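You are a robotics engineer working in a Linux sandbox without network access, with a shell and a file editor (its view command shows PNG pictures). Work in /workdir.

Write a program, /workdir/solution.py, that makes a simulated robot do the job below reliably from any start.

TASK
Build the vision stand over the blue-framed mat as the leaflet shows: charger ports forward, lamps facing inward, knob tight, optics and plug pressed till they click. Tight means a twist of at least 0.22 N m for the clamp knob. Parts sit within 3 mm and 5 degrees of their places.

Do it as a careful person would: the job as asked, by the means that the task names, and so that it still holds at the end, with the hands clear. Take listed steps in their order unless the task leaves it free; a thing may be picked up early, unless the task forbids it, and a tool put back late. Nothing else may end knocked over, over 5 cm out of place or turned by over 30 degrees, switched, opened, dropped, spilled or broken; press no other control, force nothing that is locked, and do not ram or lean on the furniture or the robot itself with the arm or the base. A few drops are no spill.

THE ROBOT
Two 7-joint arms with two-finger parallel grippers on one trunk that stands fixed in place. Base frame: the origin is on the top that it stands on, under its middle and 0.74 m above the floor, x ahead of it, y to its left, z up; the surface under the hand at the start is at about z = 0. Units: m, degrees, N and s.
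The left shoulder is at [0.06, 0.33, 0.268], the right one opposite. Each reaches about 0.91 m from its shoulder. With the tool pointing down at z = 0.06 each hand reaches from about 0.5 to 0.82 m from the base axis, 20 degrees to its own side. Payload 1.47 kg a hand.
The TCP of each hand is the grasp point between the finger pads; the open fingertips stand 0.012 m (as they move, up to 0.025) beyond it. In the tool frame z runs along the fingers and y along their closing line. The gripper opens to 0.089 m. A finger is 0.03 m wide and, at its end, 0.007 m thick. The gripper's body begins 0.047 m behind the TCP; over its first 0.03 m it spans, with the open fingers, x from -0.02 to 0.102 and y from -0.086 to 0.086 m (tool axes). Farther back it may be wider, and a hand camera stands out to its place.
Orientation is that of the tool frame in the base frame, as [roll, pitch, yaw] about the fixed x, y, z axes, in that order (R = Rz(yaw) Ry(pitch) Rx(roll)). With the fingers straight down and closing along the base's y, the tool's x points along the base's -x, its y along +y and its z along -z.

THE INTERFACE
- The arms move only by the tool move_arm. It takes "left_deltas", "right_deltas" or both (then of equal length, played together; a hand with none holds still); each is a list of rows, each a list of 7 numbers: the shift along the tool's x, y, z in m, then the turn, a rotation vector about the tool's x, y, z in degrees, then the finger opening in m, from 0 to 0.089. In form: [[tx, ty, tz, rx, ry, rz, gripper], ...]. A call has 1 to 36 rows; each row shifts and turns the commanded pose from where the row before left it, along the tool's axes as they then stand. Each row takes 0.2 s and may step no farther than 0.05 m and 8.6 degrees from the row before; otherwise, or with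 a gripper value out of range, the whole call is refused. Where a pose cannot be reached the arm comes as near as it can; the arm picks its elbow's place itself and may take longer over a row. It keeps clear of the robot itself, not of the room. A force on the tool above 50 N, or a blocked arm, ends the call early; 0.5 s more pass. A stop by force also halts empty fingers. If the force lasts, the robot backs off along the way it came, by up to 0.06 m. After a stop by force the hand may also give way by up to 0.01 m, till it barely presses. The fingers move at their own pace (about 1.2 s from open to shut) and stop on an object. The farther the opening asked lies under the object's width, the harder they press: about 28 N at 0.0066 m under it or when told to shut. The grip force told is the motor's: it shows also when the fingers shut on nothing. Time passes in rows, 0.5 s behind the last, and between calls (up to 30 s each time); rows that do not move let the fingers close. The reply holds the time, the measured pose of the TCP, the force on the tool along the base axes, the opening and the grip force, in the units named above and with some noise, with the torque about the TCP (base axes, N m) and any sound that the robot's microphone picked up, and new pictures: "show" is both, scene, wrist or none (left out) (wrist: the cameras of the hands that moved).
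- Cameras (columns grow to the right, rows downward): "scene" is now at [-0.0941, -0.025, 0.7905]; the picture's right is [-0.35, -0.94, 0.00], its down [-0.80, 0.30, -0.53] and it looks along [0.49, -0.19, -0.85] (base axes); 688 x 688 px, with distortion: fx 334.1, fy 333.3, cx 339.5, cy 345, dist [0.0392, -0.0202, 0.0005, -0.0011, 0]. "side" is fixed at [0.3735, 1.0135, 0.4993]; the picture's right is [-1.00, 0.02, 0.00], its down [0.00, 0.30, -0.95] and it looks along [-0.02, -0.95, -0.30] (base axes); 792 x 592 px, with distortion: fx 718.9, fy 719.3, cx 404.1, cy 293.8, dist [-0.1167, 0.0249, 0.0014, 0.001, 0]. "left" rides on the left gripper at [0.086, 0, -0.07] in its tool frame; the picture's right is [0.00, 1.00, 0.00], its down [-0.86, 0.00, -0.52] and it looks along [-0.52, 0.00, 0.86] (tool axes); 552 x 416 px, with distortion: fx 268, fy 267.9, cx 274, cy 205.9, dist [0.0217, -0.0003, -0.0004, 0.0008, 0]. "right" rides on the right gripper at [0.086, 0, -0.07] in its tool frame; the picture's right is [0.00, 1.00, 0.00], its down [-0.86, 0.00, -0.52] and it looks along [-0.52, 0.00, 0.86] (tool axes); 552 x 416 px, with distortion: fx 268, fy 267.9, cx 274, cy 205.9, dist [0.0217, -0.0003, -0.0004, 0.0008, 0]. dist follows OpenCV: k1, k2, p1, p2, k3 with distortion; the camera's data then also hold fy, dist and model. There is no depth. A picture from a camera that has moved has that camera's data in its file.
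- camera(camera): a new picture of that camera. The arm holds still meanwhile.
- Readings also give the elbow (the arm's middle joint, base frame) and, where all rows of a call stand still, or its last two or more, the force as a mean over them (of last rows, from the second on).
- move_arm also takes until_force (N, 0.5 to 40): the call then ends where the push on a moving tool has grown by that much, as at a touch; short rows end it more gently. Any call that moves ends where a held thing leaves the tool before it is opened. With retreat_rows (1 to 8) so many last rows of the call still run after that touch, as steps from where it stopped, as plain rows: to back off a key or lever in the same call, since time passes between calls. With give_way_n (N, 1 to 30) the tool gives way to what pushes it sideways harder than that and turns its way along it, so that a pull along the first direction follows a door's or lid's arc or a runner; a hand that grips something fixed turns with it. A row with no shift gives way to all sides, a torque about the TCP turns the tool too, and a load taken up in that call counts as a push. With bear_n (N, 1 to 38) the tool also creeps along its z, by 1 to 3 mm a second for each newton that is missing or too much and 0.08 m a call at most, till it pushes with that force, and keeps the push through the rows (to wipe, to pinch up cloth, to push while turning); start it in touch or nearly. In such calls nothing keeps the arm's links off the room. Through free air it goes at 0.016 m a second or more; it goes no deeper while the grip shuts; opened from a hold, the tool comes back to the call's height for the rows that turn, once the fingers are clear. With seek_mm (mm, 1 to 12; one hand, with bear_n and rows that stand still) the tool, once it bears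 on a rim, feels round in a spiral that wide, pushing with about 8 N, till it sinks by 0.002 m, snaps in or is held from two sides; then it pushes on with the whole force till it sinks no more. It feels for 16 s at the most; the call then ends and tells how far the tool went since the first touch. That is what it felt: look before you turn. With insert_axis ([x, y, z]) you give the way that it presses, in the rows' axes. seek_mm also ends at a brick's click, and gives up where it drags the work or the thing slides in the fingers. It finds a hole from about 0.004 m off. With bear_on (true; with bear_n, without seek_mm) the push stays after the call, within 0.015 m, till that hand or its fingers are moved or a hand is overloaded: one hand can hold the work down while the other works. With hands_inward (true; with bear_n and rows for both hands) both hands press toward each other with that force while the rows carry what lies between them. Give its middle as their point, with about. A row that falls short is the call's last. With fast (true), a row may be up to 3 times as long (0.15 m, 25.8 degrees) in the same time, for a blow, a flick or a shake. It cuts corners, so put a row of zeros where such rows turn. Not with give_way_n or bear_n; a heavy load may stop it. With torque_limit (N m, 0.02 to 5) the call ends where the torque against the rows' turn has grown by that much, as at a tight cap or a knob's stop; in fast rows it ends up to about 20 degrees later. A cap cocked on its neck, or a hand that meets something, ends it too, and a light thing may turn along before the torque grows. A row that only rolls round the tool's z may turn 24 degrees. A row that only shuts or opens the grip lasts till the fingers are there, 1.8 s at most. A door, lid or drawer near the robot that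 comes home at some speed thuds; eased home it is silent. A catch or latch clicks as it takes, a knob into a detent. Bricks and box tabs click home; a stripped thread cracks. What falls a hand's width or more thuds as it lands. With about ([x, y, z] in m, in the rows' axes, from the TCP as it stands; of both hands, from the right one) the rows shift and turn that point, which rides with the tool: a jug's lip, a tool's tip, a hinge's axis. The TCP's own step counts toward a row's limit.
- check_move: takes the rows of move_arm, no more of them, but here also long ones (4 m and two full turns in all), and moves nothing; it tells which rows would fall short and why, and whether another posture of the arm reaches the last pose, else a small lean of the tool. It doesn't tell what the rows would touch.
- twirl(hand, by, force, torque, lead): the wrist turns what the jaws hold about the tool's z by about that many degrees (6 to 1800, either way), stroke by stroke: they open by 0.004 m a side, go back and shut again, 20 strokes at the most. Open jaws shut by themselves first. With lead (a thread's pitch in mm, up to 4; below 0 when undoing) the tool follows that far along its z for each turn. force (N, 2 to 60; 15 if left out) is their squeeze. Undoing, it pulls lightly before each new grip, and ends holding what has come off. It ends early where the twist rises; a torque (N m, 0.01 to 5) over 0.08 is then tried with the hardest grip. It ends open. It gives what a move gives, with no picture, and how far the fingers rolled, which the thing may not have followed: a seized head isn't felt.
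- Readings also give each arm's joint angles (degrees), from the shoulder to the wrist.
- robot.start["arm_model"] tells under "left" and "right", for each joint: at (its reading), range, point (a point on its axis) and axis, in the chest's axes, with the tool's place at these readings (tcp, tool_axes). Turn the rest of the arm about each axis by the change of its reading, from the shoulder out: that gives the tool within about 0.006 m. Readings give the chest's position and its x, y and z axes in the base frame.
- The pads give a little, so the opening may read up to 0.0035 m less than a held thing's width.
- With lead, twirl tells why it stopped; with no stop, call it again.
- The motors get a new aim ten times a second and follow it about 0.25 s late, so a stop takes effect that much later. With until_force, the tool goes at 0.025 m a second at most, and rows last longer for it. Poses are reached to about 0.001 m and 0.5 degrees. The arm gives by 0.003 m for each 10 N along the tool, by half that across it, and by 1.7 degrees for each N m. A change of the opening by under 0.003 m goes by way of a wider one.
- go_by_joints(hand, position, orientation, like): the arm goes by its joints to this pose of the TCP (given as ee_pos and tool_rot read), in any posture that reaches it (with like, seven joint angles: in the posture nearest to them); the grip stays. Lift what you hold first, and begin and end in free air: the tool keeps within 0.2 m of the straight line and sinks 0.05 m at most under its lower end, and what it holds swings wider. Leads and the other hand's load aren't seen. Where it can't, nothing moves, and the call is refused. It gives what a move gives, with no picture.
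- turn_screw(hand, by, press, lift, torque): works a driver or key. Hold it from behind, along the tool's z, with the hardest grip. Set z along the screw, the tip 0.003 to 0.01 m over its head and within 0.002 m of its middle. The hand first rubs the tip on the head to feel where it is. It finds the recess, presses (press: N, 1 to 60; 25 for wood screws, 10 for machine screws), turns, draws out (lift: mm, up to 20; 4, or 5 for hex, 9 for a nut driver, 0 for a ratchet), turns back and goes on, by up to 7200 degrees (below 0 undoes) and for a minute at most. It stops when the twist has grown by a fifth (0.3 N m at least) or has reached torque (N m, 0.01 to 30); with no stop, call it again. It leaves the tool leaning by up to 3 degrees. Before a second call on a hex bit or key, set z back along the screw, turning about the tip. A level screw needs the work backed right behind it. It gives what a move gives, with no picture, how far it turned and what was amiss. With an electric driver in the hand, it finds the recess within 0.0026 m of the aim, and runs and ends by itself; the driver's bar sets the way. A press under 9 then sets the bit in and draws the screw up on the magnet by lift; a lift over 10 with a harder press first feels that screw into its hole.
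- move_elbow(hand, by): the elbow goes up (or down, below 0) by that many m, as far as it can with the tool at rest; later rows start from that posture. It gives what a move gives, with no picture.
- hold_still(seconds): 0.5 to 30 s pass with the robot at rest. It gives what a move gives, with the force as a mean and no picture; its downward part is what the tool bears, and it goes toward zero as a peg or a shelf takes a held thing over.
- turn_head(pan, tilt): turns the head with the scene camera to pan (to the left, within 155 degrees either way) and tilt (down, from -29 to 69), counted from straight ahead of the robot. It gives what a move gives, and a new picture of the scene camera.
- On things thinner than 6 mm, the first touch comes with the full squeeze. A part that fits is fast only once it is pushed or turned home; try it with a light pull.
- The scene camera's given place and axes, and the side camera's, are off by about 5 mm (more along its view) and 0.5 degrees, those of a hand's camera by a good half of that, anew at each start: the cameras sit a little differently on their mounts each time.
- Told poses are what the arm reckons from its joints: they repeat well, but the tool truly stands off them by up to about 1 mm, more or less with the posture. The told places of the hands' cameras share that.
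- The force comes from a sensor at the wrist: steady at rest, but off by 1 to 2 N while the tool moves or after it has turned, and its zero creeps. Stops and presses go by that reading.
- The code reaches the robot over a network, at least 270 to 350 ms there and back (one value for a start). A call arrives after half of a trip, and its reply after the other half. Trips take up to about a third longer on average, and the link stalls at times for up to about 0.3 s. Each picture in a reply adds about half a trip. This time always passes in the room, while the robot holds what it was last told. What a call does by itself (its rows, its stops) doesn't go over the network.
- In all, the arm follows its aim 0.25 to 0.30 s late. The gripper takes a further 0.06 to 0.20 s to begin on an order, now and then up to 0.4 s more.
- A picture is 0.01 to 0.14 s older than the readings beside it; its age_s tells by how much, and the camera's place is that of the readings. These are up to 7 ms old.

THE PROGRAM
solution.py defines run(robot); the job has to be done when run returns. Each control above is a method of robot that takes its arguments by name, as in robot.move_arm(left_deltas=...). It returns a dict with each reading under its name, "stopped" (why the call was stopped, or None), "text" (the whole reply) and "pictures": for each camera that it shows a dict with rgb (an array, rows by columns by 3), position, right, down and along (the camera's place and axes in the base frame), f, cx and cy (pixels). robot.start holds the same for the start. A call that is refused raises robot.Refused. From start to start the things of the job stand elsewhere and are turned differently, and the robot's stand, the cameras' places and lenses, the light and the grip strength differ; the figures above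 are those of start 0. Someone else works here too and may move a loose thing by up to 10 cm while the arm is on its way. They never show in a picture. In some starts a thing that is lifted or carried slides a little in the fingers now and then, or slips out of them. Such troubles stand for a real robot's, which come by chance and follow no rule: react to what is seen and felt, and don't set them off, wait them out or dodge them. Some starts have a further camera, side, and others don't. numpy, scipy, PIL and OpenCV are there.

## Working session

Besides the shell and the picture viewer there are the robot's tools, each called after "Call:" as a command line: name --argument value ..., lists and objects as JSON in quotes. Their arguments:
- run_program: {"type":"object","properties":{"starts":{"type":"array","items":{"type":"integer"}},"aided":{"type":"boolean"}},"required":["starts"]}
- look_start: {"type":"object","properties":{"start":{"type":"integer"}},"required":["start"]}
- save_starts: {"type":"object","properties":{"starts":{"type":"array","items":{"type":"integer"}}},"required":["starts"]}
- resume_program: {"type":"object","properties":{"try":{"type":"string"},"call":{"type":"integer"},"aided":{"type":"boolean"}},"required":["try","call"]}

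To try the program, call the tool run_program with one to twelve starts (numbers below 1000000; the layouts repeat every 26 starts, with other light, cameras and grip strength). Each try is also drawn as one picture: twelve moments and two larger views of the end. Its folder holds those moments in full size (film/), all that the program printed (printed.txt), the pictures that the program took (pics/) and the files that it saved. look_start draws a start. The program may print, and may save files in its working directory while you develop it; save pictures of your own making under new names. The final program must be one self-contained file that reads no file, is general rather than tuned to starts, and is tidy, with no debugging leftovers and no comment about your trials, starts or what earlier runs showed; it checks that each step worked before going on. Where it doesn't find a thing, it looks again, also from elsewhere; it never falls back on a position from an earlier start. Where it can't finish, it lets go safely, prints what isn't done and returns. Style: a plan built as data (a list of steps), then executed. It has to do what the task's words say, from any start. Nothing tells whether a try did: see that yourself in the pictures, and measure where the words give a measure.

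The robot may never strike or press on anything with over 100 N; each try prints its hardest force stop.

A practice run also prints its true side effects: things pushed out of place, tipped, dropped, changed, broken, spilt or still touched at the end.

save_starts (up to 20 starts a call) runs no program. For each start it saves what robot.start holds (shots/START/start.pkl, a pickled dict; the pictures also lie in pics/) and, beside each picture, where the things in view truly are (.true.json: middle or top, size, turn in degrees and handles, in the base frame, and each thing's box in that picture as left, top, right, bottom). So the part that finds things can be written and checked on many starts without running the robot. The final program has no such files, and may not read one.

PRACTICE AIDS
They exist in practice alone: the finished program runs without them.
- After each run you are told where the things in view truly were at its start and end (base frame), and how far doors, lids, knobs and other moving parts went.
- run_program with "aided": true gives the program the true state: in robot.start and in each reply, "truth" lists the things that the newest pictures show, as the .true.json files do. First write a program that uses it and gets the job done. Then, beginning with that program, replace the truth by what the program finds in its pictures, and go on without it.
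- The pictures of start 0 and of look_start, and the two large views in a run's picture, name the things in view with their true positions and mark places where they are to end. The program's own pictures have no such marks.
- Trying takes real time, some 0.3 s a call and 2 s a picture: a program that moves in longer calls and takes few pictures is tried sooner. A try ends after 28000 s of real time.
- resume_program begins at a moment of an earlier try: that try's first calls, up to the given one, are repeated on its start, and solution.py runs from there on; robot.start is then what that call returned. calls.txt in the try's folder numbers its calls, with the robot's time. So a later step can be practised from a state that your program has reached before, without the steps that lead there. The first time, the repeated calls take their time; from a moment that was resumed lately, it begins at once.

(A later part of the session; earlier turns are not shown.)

```bash
cd /workdir && cat src/80_job.py
```

```text
# ---------------------------------------------------------------- doing the steps

ATTEMPTS = 24
LOOK_HEIGHT = 22 * MM
HOME = 2.5 * MM
KNOB_TORQUE, KNOB_LEAD, KNOB_TRAVEL = 0.35, 1.25, 7.3 * MM
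SWERVE = 1.0 * MM


def in_place(part, goal):
    return np.all(np.less(part.off(goal), (3 * MM, 5)))


class Builder(Bench):
    """Carries out the steps of the plan."""
    surroundings = None

    def take_stock(self):
        self.surroundings = self.room(low=True), Clutter(self.clutter(), 0.6), *self.felt

    def choose(self, step, failed):
        """The next move toward doing the step: with its own part, or with one that is in the way."""
        def move_of(part, seats, leeway=0):
            if not part.kind.sides and part.tilt > 1:
                part.T = part.T @ turn(EZ, heading(part.T[2]))
            source = Site(part, self.others(part), self)
            easy = 8 + part.tilt / 30 + 4 * self.set_aside[part.kind]
            tries = (seats, easy), (spares(part, self, seats), 30 + leeway), (seats, 25 + leeway)
            return next(filter(None, (choose_move(source, targets, failed, limit) for targets, limit in tries)), None)

        part = self.locate(step)
        self.take_stock()
        shares = (0, 0.5, 1) if step.depth >= 12 else (0, 1) if step.finish == 'screw' else (0,)
        seats = [Seat(step, part, self, share * (step.depth - 5) * MM) for share in shares]
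        shaft = np.vstack([seats[0].part.cloud + height * EZ for height in (0, 0.02, 0.04)])
        gaps = {other: other.distance(np.r_[part.cloud, shaft]).min() for other in self.loose if other is not part}
        hindering = [other for other in gaps if other.distance(shaft).min() < 2 * MM]
        if not hindering and (move := move_of(part, seats)):
            return move
        near = [other for other in gaps if gaps[other] < 0.07 and other.kind not in self.set_aside]
        for other in hindering or sorted(near, key=gaps.get):
            other = self.verify(other) if other.uncertain else other
            if other.rating > (LEAST_RATING if hindering else CLEAR) and (move := move_of(other, [])):
                return move
        if not hindering and (move := move_of(part, seats, 30)):
            return move
        self.forget(part)
        self.doubt(part)
        raise Trouble(f'there is no way to get hold of the {step.kind.name}')

    def approach(self, move, site, grasp):
        """Bring the tool to the top of its way down to the site."""
        arm, path = self.use(move.arm), site.access(move.arm, move.flip, grasp, move.index)[1]
        room = self.room()
        way = path and path[-len(site.lifts(room.floor)):]
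        for posture, _ in itertools.islice(arm.postures(way, site.room, move.flip), 3) if way else ():
            if arm.travel(posture, room) and arm.trace(arm.q, way, site.room, 8 * MM) is not None:
                arm.way_in = path
                return
        raise Blocked(f'the {arm.name} arm has no clear way')

    # Taking a part

    def recheck(self, part, picture):
        """Correct the part's pose by a new picture."""
        others = part.beside(self.others(part), 0.12)
        if not best_views(part.cloud, [picture], others):
            return
        pictures = (picture, *part.pictures)
        if part.level:
            T = fit(part, [picture], (2, 2, 0.2, 0, 0, 4 * (part.kind.sides > 0 or part.tilt > 1)), others, search=10)
        else:
            T = fit(part, pictures[:4], (2, 2, 2, 6, 6, 6), others, search=10)
        seen = rated(part.at(T), [picture], others)
        log('recheck', part.kind.name, np.round(seen.off(part.T), 4), round(seen.rating, 2), seen.middle * 1e3, truth_near(self.robot, seen))
        if seen.rating < 0.15 and edge_support(seen, [picture], others) < 0.65:
            self.forget(part)
            self.doubt(part)
            raise Rethink(f'the {part.kind.name} is not where it was')
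        seen = oriented(seen, pictures, others)
        changed = np.any(np.greater(seen.off(part.T), (5 * MM, 12)))
        part.T, part.pictures = seen.T, pictures
        if changed:
            raise Rethink(f'the {part.kind.name} lies otherwise than it seemed to')

    def seize(self, move):
        """Feel down the last of the way, and close the fingers on the part."""
        arm, part, grasp = move.arm, move.source.part, move.take
        arm.feel(shift(z=0.02) @ move.start, move.start, force=5, step=5 * MM)
        log('short', np.multiply(apart(arm.T, move.start), [1e3, 1]))
        if not move.can_start(arm.T):
            part.studied, part.rating = False, SURE
            self.doubt(part)
            self.felt.append(Clutter(arm.under_fingers(), 0.9))
            raise Trouble(f'the fingers did not get round the {part.kind.name}')
        arm.grip(grasp.width - 0.01 if grasp.exact else 0)

    def take(self, move):
        """Take hold of the part, after looking at it twice on the way down."""
        arm, part, grasp, offset = move.arm, move.source.part, move.take, OFFSETS[move.index]
        self.approach(move, move.source, grasp)
        arm.opening = move.source.opening(grasp, move.index)
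        self.recheck(part, arm.picture())
        low = max(part.cloud[:, 2].max() + 0.045, arm.way_in[-1][2, 3] + 0.03)
        self.recheck(part, arm.picture(*[T for T in arm.way_in if T[2, 3] > low]))
        self.seize(move)
        self.forget(part)
        log('width', round((arm.width - grasp.width) * 1e3, 1))
        if not arm.holding or (grasp.exact and abs(arm.width - grasp.width + 0.5 * MM) > 3.5 * MM):
            raise Trouble(f'the fingers missed the {part.kind.name}')
        if KIT.count(part.kind) == 1:
            self.accounted.add(part.kind)
        error = step_of(inverse(arm.T) @ move.start) * [1, 0, 1, 0, 1, 0]
        arm.load = replace(part, T=nudge(error) @ inverse(move.give.tool(offset)), pictures=())

    # Setting a part down

    def carry(self, move):
        """Lift the part and bring it over the move's target."""
        arm = move.arm
        arm.feel(goal := shift(z=0.015) @ arm.T, force=15, step=5 * MM)
        if apart(arm.T, goal)[0] > 5 * MM:
            arm.load = None
            raise Trouble(f'the {move.take.kind.name} did not come up')
        arm.way_in = arm.way_in[-len(move.source.lifts(self.room().floor)):]
        arm.withdraw()
        self.approach(move, move.target, move.give)

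    def view_load(self, arm, height):
        """Take a picture that high over the end of the way down, and find in it how the load sits in the fingers."""
        def misfit(T):
            return 1 - edge_support(held.at(T), [picture], masked=False)

        def fitted(slide, spread):
            start = held.at(pose(slide * pads[:3, 2]) @ held.T)
            return fit(start, [picture], spread, search=8, pivot=pads, masked=False)

        above = shift(z=height) @ arm.way_in[-1]
        picture = arm.picture(*[T for T in arm.way_in if arm.T[2, 3] > T[2, 3] > above[2, 3]], above)
        if not arm.holding:
            raise Trouble(f'the {arm.load.kind.name} has slipped out of the fingers')
        held = arm.load.at(arm.T @ arm.load.T)
        pads = arm.T @ turn(EY, heading(-arm.T[2, [2, 0]]))
        firm = fitted(0, (0.25, 0.4, 0.2, 0.1, 0.5, 0.1))
        slid = min((fitted(slide * MM, (0.2, 0.4, 3, 0.1, 3, 0.1)) for slide in (0, 5, 10)), key=misfit)
        log('held', *[((held.at(T).middle - held.middle) @ arm.T[:3, :3] * 1e3, round(np.degrees(step_of(T @ inverse(held.T))[3:] @ arm.T[:3, 1]), 1), round(1 - misfit(T), 2)) for T in (firm, slid)], truth_in_hand(self.robot, held, arm), note(picture, 'give', held))
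        arm.load.T = inverse(arm.T) @ (slid if misfit(slid) < 0.7 * misfit(firm) else firm)
        return picture

    def let_go(self, move):
        """Open the fingers, and tell where the part is left."""
        arm = move.arm
        part, arm.load = arm.load.at(arm.T @ arm.load.T), None
        self.last_seen[part.kind] = part.middle
        arm.grip(max(move.target.opening(move.give, move.index), arm.width + 4 * MM))
        return part

    def set_down(self, move):
        """Set the part down loose at the move's target."""
        arm, goal = move.arm, move.target.part.T
        if move.give.exact:
            self.view_load(arm, LOOK_HEIGHT + 0.01)
        tool = goal @ inverse(arm.load.T)
        arm.glide(*[T for T in arm.way_in[:-2] if T[2, 3] < arm.T[2, 3]], shift(z=0.02) @ tool, rest=2)
        arm.feel(shift(z=-3 * MM) @ tool, force=2.5, step=1.5 * MM)
        self.loose.append(replace(self.let_go(move), T=goal, rating=SURE, studied=False))
        if isinstance(move.target, Spare):
            self.set_aside[move.take.kind] += 1
        arm.withdraw()

    # Building a part in

    def aim(self, arm, step):
        """Find the host and the load in one picture, and bring the load just over its way in."""
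        picture = self.view_load(arm, step.depth * MM + LOOK_HEIGHT)
        host = self.fitted(step.host)
        others = host.beside(self.others(host), 0.1) + [arm.load.at(arm.T @ arm.load.T)]
        spin = 1 if step.host in (None, NEST, BOOM) else 0
        T = fit(host, [picture], (1.5, 1.5, 0.5, 0.05, 0.05, spin), others, search=8)
        log('host', step_of(inverse(self.goal(step)) @ T @ inverse(host.T) @ self.goal(step)) * [1e3, 1e3, 1e3, 57, 57, 57], round(edge_support(Body(host.shape, T), [picture], others), 2))
        host.T = T
        seat = self.goal(step) @ inverse(arm.load.T)
        arm.glide(shift(z=(step.depth + 5) * MM) @ seat, step=0.01, rest=3)
        return seat

    def snaps(self):
        return sum(sound.count('snap') + sound.count('click') for sound in self.sounds)

    def latched(self):
        """Whether more catches were heard to take than to come undone since the step began."""
        return self.snaps() > sum(sound.count('pop') for sound in self.sounds)

    def lower(self, arm, step, seat, lift):
        """Lower the load into its seat, feeling for the way in. Tells whether it got there."""
        def short():
            return arm.T[2, 3] - seat[2, 3] - max(lift, KNOB_TRAVEL * (step.finish == 'screw'))

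        def pending():
            return arm.holding and self.snaps() == snaps

        def press(limit):
            """Press by small steps, giving way to the side, till the catch takes or the push reaches the limit."""
            before = short()
            for _ in range(30):
                push, left = arm.force - tare, short()
                if not pending() or push[2] > limit or left < -2 * HOME:
                    return
                down = max(min(2 * (before - left), left - HOME) * (push[2] < 1.5), 0.8 * MM)
                arm.inch(np.r_[np.clip(push[:2], -4, 4) * 0.1 * MM, -down])
                before = left

        def sink():
            heights = np.minimum([step.depth * MM + 4 * MM, HOME if clicks else lift or -4 * MM], (arm.T - seat)[2, 3])
            arm.feel(*[shift(z=height) @ seat for height in heights], force=3 if clicks else 4, step=1.2 * MM)

        snaps, tare, clicks = self.snaps(), arm.force, step.finish == 'click' and not lift
        sink()
        if clicks:
            press(8)
        elif pending() and short() > HOME:
            sink()
        log('short', (arm.T - seat)[:3, 3] * 1e3)
        if pending() and short() > HOME:
            arm.play(arm.still(5), bear_n=8, seek_mm=4, insert_axis=(-arm.T[2, :3]).tolist())
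        if clicks and short() < 3 * HOME:
            press(16)
        log('short', (arm.T - seat)[:3, 3] * 1e3)
        if not arm.holding:
            raise Trouble(f'the {step.kind.name} has slipped out of the fingers')
        return short() < max(HOME * (1 + (self.snaps() > snaps)), step.depth * MM / 5 * (step.finish == 'rest'))

    def screw(self, arm):
        """Run the knob down its thread. Tells whether it came tight."""
        arm.play(arm.still(5), bear_n=6)
        for _ in range(5):
            reply = arm.read(self.robot.twirl(hand=arm.name, by=1800, force=20, torque=KNOB_TORQUE, lead=KNOB_LEAD))
            if reply['stopped']:
                return 'torque asked for' in reply['stopped']
        return False

    def build_in(self, move):
        """Bring the part home in its seat, let go of it and check that it sits there."""
        arm, step, lift = move.arm, move.target.step, move.target.lift
        seat = self.goal(step) @ inverse(arm.load.T)
        way = (arm.T - seat)[:3, 3]
        lean = apart(arm.T, seat)[1] if step.kind.sides else angle_between(arm.T[2, :3], seat[2, :3])
        started = np.hypot(*way[:2]) < 3.5 * MM and way[2] < step.depth * MM and lean < 6
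        if not (started and self.lower(arm, step, shift(z=-way[2]) @ arm.T, lift)):
            self.carry(move)
            if not any(self.lower(arm, step, self.aim(arm, step), lift) for _ in range(3)):
                raise Trouble(f'the {step.kind.name} does not go into its seat')
        tight, goal = self.screw(arm) if move.target.twirled else step.finish != 'screw', self.goal(step)
        part = self.let_go(move)
        went_home = not lift and part.off(goal)[0] < 4 * MM and (part.T - goal)[2, 3] < HOME
        part.T = goal if tight else shift(z=KNOB_TRAVEL) @ goal
        picture = arm.picture(shift(z=0.045) @ arm.T)
        arm.withdraw()
        others = part.beside(self.bodies(), 0.1)
        seen = part.at(fit(part, [picture], (1, 1, 3, 0.3, 0.3, 2), others, search=10))
        log('seated', step_of(inverse(goal) @ seen.T) * [1e3, 1e3, 1e3, 57, 57, 57], round(edge_support(seen, [picture], others), 2), tight, part.middle * 1e3, truth_near(self.robot, part), note(picture, 'done', part))
        if not (went_home and in_place(seen, goal) and edge_support(seen, [picture], others) > 0.45):
            seen = self.study(part)
        if tight and seen.rating > LEAST_RATING and in_place(seen, goal):
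            self.built[step] = part
            if step.kind in OPTICS:
                self.true_up(step.kind)
            if step.finish != 'click' or self.latched():
                return
            del self.built[step]
        if seen.rating > LEAST_RATING:
            self.loose.append(seen)

    # Truing up the optics

    def swerve(self):
        """Look at the optics from all round, and tell how far aside of the mat's middle they are."""
        boom, ring = self.fitted(BOOM), self.fitted(RING)
        top = [part for part in self.built.values() if part.kind in (RING, CAMERA)][-1]
        if not (pictures := self.circle(ring.middle - 0.03 * EZ, 0.27)):
            return 0.0
        plate = fit(self.plate, pictures, (1.5, 1.5, 0.3, 0.05, 0.05, 0.5), self.others(self.plate), search=8)
        seen = fit(top, pictures, (2, 2, 0.5, 0.05, 0.05, 0), self.others(top), search=10)
        boom.T = fit(boom, pictures, (1, 2, 0.5, 0.05, 0.05, 1.5), self.others(boom), search=10)
        for step, part in self.built.items():
            if step.kind in OPTICS:
                part.T = self.goal(step)
        log('swerve', (inverse(plate) @ ring.T)[:3, 3] * 1e3, (inverse(plate) @ seen)[:3, 3] * 1e3, len(pictures), (plate - self.plate.T)[:3, 3] * 1e3, self.sounds, truth_near(self.robot, top))
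        return np.mean((inverse(plate) @ [ring.T, seen])[:, 1, 3])

    def true_up(self, kind):
        """Where need be, take hold of the ring light, bring it over the mat's middle and push it toward the column.

        The camera arm has play on the column, and the ring's catch lets go on the far side of its hole.
        """
        ring, failed = self.fitted(RING), []
        toward, aside, _ = self.plate.T[:3, :3].T
        for count in range(3):
            swerve = self.swerve() if kind in (RING, PLUG) else 0.0
            if self.latched() and abs(swerve) < SWERVE * (1 + count / 4) and (count or kind is not RING):
                return
            self.take_stock()
            site = Site(ring, self.others(ring), self)
            if not (move := choose_move(site, [site], failed, 25)):
                return
            log('STEP true', round(move.cost, 1), move.arm.name, move.flip, type(move.take).__name__, move.take.pitch, move.take.azimuth, OFFSETS[move.index] * 1e3)
            with self.attempt(move, failed):
                arm = move.arm
                self.approach(move, site, move.take)
                arm.grip(site.opening(move.take, move.index))
                arm.glide(*arm.way_in[:-2])
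                self.seize(move)
                if not arm.holding:
                    raise Trouble('the fingers slid off')
                if swerve:
                    arm.feel(pose(-swerve * (1 + count / 2) * aside) @ arm.T, force=6, step=0.5 * MM)
                for way, force in ((toward, 4), (-EZ, 6), (toward, 7)):
                    arm.feel(pose(4 * MM * way) @ arm.T, force=force, step=0.5 * MM)
                    if self.latched():
                        break
                arm.grip(site.opening(move.take, move.index))
                arm.withdraw()

    # The steps

    def recover(self, move):
        """After trouble, put back what the fingers still hold, and get them clear."""
        arm, source = move.arm, move.source
        if arm.load and arm.holding:
            T = source.part.T @ move.take.tool() @ inverse(move.give.tool())
            back = replace(move, target=Site(source.part.at(T), self.bodies(), self))
            with suppress(Trouble):
                self.carry(back)
                self.set_down(back)
        if arm.load and arm.holding:
            with suppress(Trouble):
                arm.back_off(self.room())
            with suppress(Trouble):
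                arm.feel(shift(z=-arm.T[2, 3]) @ arm.T, force=3, step=5 * MM)
        if arm.load:
            self.last_seen[arm.load.kind], arm.load = arm.T[:3, 3], None
        with suppress(Trouble):
            if arm.opening < move.take.width:
                arm.grip(max(move.take.width, arm.width) + 2 * LEAST_GAP)
            arm.way_in = arm.way_in or [shift(z=self.floor() + 0.05 - arm.T[2, 3]) @ arm.T]
            arm.withdraw()

    @contextmanager
    def attempt(self, move, failed):
        """If the move runs into trouble, get clear and add it to the failed ones."""
        try:
            yield
        except Trouble as trouble:
            print(f'While handling the {move.take.kind.name}: {trouble}.')
            log('TROUBLE', trouble)
            self.recover(move)
            failed.append((move.arm, move.start, trouble.weight))
        gc.collect()

    def carry_out(self, step):
        """Make moves till the step is done."""
        failed = []
        self.sounds.clear()
        self.felt.clear()
        self.set_aside.clear()
        for _ in range(ATTEMPTS):
            try:
                move = self.choose(step, failed)
            except Trouble as trouble:
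                print(f'While looking for a way to fit the {step.kind.name}: {trouble}.')
                log('TROUBLE', trouble)
                continue
            log('STEP', move.take.kind.name, round(move.cost, 1), move.arm.name, move.flip, type(move.take).__name__, move.take.pitch, move.give.azimuth, OFFSETS[move.index] * 1e3, type(move.target).__name__, getattr(move.target, 'lift', None), round(move.source.part.tilt), round(move.target.part.tilt), memory())
            with self.attempt(move, failed):
                self.take(move)
                if isinstance(move.target, Seat):
                    self.build_in(move)
                else:
                    self.carry(move)
                    self.set_down(move)
            if step in self.built:
                return
        raise Trouble(f'the {step.kind.name} could not be fitted')

    def stand_back(self):
        if self.active:
            self.active.park(self.room())


def run(robot):
    cv2.setNumThreads(1)
    builder = Builder(robot)
    try:
        builder.survey()
        for step in PLAN:
            builder.carry_out(step)
    except (Trouble, robot.Refused) as trouble:
        print(f'Stopping: {trouble}.')
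    builder.stand_back()
    undone = [step.kind.name for step in PLAN if step not in builder.built]
    print(f'Not done: {", ".join(undone)}.' if undone else 'The vision stand is built.')
```

```bash
cd /workdir && cat src/60_bench.py
```

```text
# ---------------------------------------------------------------- the workplace as seen

LOW_FLOOR = 0.07


def views(target, distance, azimuths, slants):
    """Camera poses that look at the target toward these azimuths, slanted so far from straight down."""
    return [pose(target) @ turn(EZ, azimuth + 90) @ turn(EX, 180 - slant) @ shift(z=-distance)
            for slant in slants for azimuth in azimuths]


class Bench:
    """Both arms, and what is known of the workplace."""

    def __init__(self, robot):
        self.robot, self.sounds = robot, []
        self.arms = left, right = Arm(robot, 'left', self.sounds), Arm(robot, 'right', self.sounds)
        left.other, right.other = right, left
        self.plate = self.active = None
        self.calibrated, self.blocked_views = [], []
        self.loose, self.built, self.mistakes, self.last_seen = [], {}, [], {}
        self.things, self.felt, self.set_aside = np.zeros((0, 3)), [], Counter()
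        self.strangers, self.accounted = cKDTree(self.things), set()

    def furniture(self):
        return ([Body(shape, self.plate.T @ T) for shape, T in FURNITURE]
                + [Body(MAST_FOOT, pose())] + [arm.foot for arm in self.arms])

    def bodies(self):
        return [self.plate] + self.furniture() + self.loose + list(self.built.values())

    def others(self, part):
        return [body for body in self.bodies() if body is not part]

    def clutter(self):
        """The points of things seen that are none of the known bodies."""
        known = cKDTree(np.vstack([body.cloud[:, :2] for body in self.bodies()]))
        return self.things[known.query(self.things[:, :2])[0] > 7 * MM]

    def fitted(self, kind):
        """The part of that kind in the stand; for None, the base plate."""
        return next((part for part in self.built.values() if part.kind is kind), self.plate)

    def goal(self, step):
        """The pose that the step's part is to get."""
        return self.fitted(step.host).T @ pose(np.array(step.seat[:3]) * MM) @ turn(EZ, step.seat[3])

    def missing(self):
        """The kinds of the parts that are neither built in nor known to lie somewhere."""
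        return list((Counter(KIT) - Counter(part.kind for part in [*self.loose, *self.built.values()])).elements())

    def forget(self, part):
        self.things = self.things[cKDTree(part.cloud[:, :2]).query(self.things[:, :2])[0] > 7 * MM]
        if part.rating > CLEAR or part.kind not in self.last_seen:
            self.last_seen[part.kind] = part.middle
        self.loose.remove(part)

    def doubt(self, part):
        self.mistakes.append(replace(part, pictures=()))

    def weighed(self, part):
        """The sighting, rated lower where one has proved a mistake or where a thing lies that is not of the kit."""
        offsets = [part.off(old.T) for old in self.mistakes if old.kind is part.kind and part.rating < CLEAR]
        doubts = sum(1 if angle < 45 else 0.5 for distance, angle in offsets if distance < 12 * MM)
        strange = part.kind in self.accounted and np.mean(self.strangers.query(part.cloud)[0] < 5 * MM) > 0.3
        return replace(part, rating=part.rating * 0.75 ** (doubts + 3 * strange))

    def floor(self, load=None):
        """The height under which a loose part may be anywhere."""
        held = [load] + [arm.load for arm in self.arms]
        kinds = {step.kind for step in PLAN if step not in self.built} - {part.kind for part in held if part}
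        return max([LOW_FLOOR] + [kind.shape.high[2] + 6 * MM for kind in kinds])

    def room(self, low=False, skim=False):
        """The room for passing over the table or, if low, for reaching down to it.

        A hand that has a load, or that is to skim the table, goes round a loose column instead of over it.
        """
        points, floor = [body.cloud for body in self.bodies()], 0.012 if low else self.floor()
        if not low:
            points += [apply(self.plate.T @ pose(BERTH) @ T, shape.cloud) for shape, T in FURNITURE]
            for part in self.loose:
                if part.kind is COLUMN and part.rating > CLEAR and (skim or any(arm.load for arm in self.arms)):
                    points += [thinned(part.cloud, 6 * MM) + 0.03 * way * [1, 1, 0] for way in directions(14)]
                    floor = LOW_FLOOR
        return Room(np.vstack(points), Plane(self.plate.T @ WALL), floor)

    def look(self, eyes, arms=None, ease=1.0, room=None):
        """A picture from the first of these camera poses that one of the arms takes with ease, or None."""
        room = room or self.room()
        for eye in eyes:
            T = eye @ inverse(HAND_CAMERA)
            if not self.arms[0].has_room(T, room, OPEN) or any(close(eye, old, 0.08, 40) for old in self.blocked_views):
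                continue
            options = [(*posture, arm) for arm in arms or self.calibrated
                       for posture in itertools.islice(arm.postures([T], room), 1)]
            for q, awkward, arm in sorted(options, key=lambda o: o[1] + 0.4 * (o[2] is not self.active)):
                try:
                    if awkward < ease and self.use(arm).limb_slack(q, room) > 0 and arm.travel(q, room):
                        if arm.opening < OPEN:
                            arm.grip(OPEN)
                        return arm.picture()
                except Blocked:
                    self.blocked_views.append(eye)
        return None

    def circle(self, point, distance, azimuth=0.0, room=None):
        """Pictures of a point from all round it, as far as the arms can get there."""
        return [picture for side in (45, 135, 225, 315) if (picture := self.look(
            views(point, distance, azimuth + side + np.array([0, -25, 25]), (30, 18, 6)), ease=1.5, room=room))]

    def use(self, arm):
        arm.other.park(self.room())
        self.active = arm
        return arm

    def table_points(self):
        """A grid over the part of the table where loose things can be."""
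        grid = lattice(TABLE_LOW, TABLE_HIGH, 0.02)
        points = apply(self.plate.T, grid[(grid[:, 0] < 0.2) | (abs(grid[:, 1]) > 0.21)])
        return points[np.all([body.distance(points) > 0 for body in self.furniture()], 0)]

    def explore(self, pictures, points, interest):
        """Take the picture that adds most to what the pictures show of the points."""
        for picture in pictures:
            near = ramp(np.linalg.norm(points - picture.eye, axis=1), 0.55, 0.35)
            framed = picture.within(picture.project(points))
            interest = interest * (1 - near * (0.25 * framed + 0.4 * picture.shows(points, self.furniture())))
        targets = thinned(points[interest > 0.3 * interest.max()], 0.1)
        eyes = [eye for target in targets for eye in views(target, 0.33, range(0, 360, 45), (15, 35))]

        def gain(eye):
            x, y, z = apply(inverse(eye), points).T
            framed = (abs(x) < 0.95 * z) & (y > -0.7 * z) & (y < 0.3 * z)
            fresh = min([1] + [np.linalg.norm(eye[:3, 3] - picture.eye) for picture in pictures])
            return interest @ (framed * ramp(np.sqrt(x * x + y * y + z * z), 0.55, 0.35)) * ramp(fresh, 0, 0.15)

        return self.look(sorted(eyes, key=gain, reverse=True))

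    def calibrate(self, arm, pictures):
        """Find how the arm's camera sits on its mount, and where the plate is, from views all round it.

        Tells whether the pictures agree on that.
        """
        matches = []
        for picture in pictures:
            poses, _ = stencil_of(PLATE).climb(self.plate.T[None], [picture], (6, 6, 0, 0, 0, 1.5))
            alone = fit(Body(PLATE, poses[0]), [picture], (9, 9, 9, 2, 2, 2), reaches=(6, 4, 2, 2))
            matches.append(Match(Body(PLATE, alone), picture, 2))
        level = shift(*self.plate.T[:2, 3], DECK) @ turn(EZ, heading(self.plate.T[:, 0]))

        def misses(x):
            arm.mount.error = nudge(x[:6])
            return np.concatenate([match.misses(level @ nudge(x[6:])) for match in matches])

        x, weights = np.zeros(12), np.concatenate([match.weights for match in matches]) / 20
        for tolerance in (20, 5, 1, 1):
            x = solve(misses, weights, x, [4 * MM] * 3 + [0.01] * 3 + [0.1, 0.1, 0.5 * MM, 1e-3, 1e-3, 0.1], tolerance)
        log('calibrated', arm.name, len(pictures), np.median(abs(misses(x))), step_of(arm.mount.error) * 1e3)
        if np.median(abs(misses(x))) > 0.6:
            arm.mount.error = pose()
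            return False
        self.plate = Body(PLATE, level @ nudge(x[6:]))
        return True

    def search(self, places, pictures, count, hunches=()):
        """Bring up to date what is known to be at the places, from these pictures and more, up to the count."""
        x, y, _ = apply(inverse(self.plate.T), places).T
        interest = 0.05 + ramp(y, 0.48, 0.36) * ramp(x, -0.4, -0.3)
        while len(pictures) < count and (picture := self.explore(pictures, places, interest)):
            pictures = pictures + [picture]
        for part in [part for part in self.loose if among(part.middle[None], places)[0]]:
            others = self.others(part)
            near = best_views(part.cloud, pictures, others)
            if len(near) > 1 and settle(part, near, others).rating < SURE and (
                    part.rating < CLEAR or edge_support(part, near, others) < 0.6):
                self.forget(part)
        self.things = np.r_[self.things[~among(self.things, places)], find_clutter(pictures, places)]
        found = find_parts(self.missing(), pictures, places, self.bodies(), self.weighed, hunches)
        log('found', len(pictures), [(p.kind.name, round(p.rating, 2), np.round(p.middle * 1e3), round(p.tilt)) for p in found])
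        self.loose += found

    def search_round(self, point, distance, hunches):
        places = self.table_points()
        places = places[np.linalg.norm((places - point)[:, :2], axis=1) < 0.16]
        if len(places):
            self.search(places, self.circle(point, distance), 4, hunches)

    def study(self, part):
        """The part as it is seen from close by and from all round."""
        others, room = self.others(part), self.room(skim=part.rating < CLEAR)
        pictures = self.circle(part.middle, room.floor + 0.16, heading(part.T[:, 0]), room)
        pictures += part.pictures[:max(3 - len(pictures), 0)]
        options = [self.weighed(settle(part, pictures, others))]
        if options[0].rating < 0.55 or part.tilt > 1:
            options += find_parts([part.kind], pictures, part.cloud, others, self.weighed)
        seen = oriented(max(options, key=lambda option: option.rating), pictures, others)
        log('study', part.kind.name, len(pictures), [round(o.rating, 2) for o in options], np.round(seen.off(part.T), 4), round(seen.tilt), seen.middle * 1e3, truth_near(self.robot, seen))
        return replace(seen, studied=True)

    def verify(self, part):
        """Replace what is known of a loose part by what a close look shows."""
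        seen = self.study(part)
        self.forget(part)
        if seen.rating > LEAST_RATING:
            self.loose.append(seen)
        else:
            self.doubt(seen)
        return seen

    def locate(self, step):
        """The step's loose part. If none is known for sure, it is sought where it was, at its seat, then everywhere."""
        kind, goal = step.kind, self.goal(step)
        seated = [Part(kind.shape, shift(z=share * step.depth * MM) @ goal, kind) for share in (0, 0.6)]
        searches = [lambda: self.search_round(self.last_seen.get(kind, self.plate.middle) * [1, 1, 0], 0.33, seated),
                    lambda: self.search(self.table_points(), [], 11, seated)]
        if goal[2, 3] > LOW_FLOOR:
            searches.insert(1, lambda: self.search_round(goal[:3, 3], 0.26, seated))
        while True:
            part = max((part for part in self.loose if part.kind is kind), key=lambda part: part.rating, default=None)
            if part and part.uncertain:
                self.verify(part)
            elif part and (part.rating > SURE or not searches):
                return part
            elif searches:
                searches.pop(0)()
            else:
                self.mistakes = [old for old in self.mistakes if old.kind is not kind]
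                raise Trouble(f'the {kind.name} is not to be found')

    def sight_plate(self):
        """The base plate as the first pictures show it, or else as the head sees it when it looks round."""
        pictures = [Picture(self.robot.start['pictures'][name], Mount()) for name in ('scene', 'left', 'right')]
        for pan, tilt in ((0, 55), (-30, 50), (30, 50), (-10, 65), (0, 45)):
            if plate := find_plate(pictures):
                return plate
            pictures = [Picture(self.robot.turn_head(pan=pan, tilt=tilt)['pictures']['scene'], Mount())]
        raise Trouble('the base plate is not to be found')

    def survey(self):
        """Find the plate, calibrate the cameras of both hands on it, and find the loose parts."""
        self.plate = self.sight_plate()
        overview = []
        for (ease, distance), arm in itertools.product(((1.0, 0.32), (3.0, 0.36)), self.arms):
            if arm not in self.calibrated:
                middle = self.plate.T[:3, 3]
                azimuths = heading(middle - self.use(arm).chain.shoulder) + np.array([0, -20, 20, -40, 40])
                pictures = [picture for aside, slant in ((-80, 25), (0, 42), (80, 25), (170, 15)) if (
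                    picture := self.look(views(middle, distance, azimuths + aside, slant + np.array([0, 10, -10])),
                                         [arm], ease))]
                if len(pictures) >= 3 and self.calibrate(arm, pictures):
                    overview += pictures
                    self.calibrated.append(arm)
        if not self.calibrated:
            raise Trouble('neither hand gets a good view of the base plate')
        self.search(self.table_points(), overview, len(overview) + 10)
        self.strangers = cKDTree(self.clutter())
        self.accounted = set(KIT) - {*self.missing(), *(part.kind for part in self.loose if part.rating < 0.45)}
```

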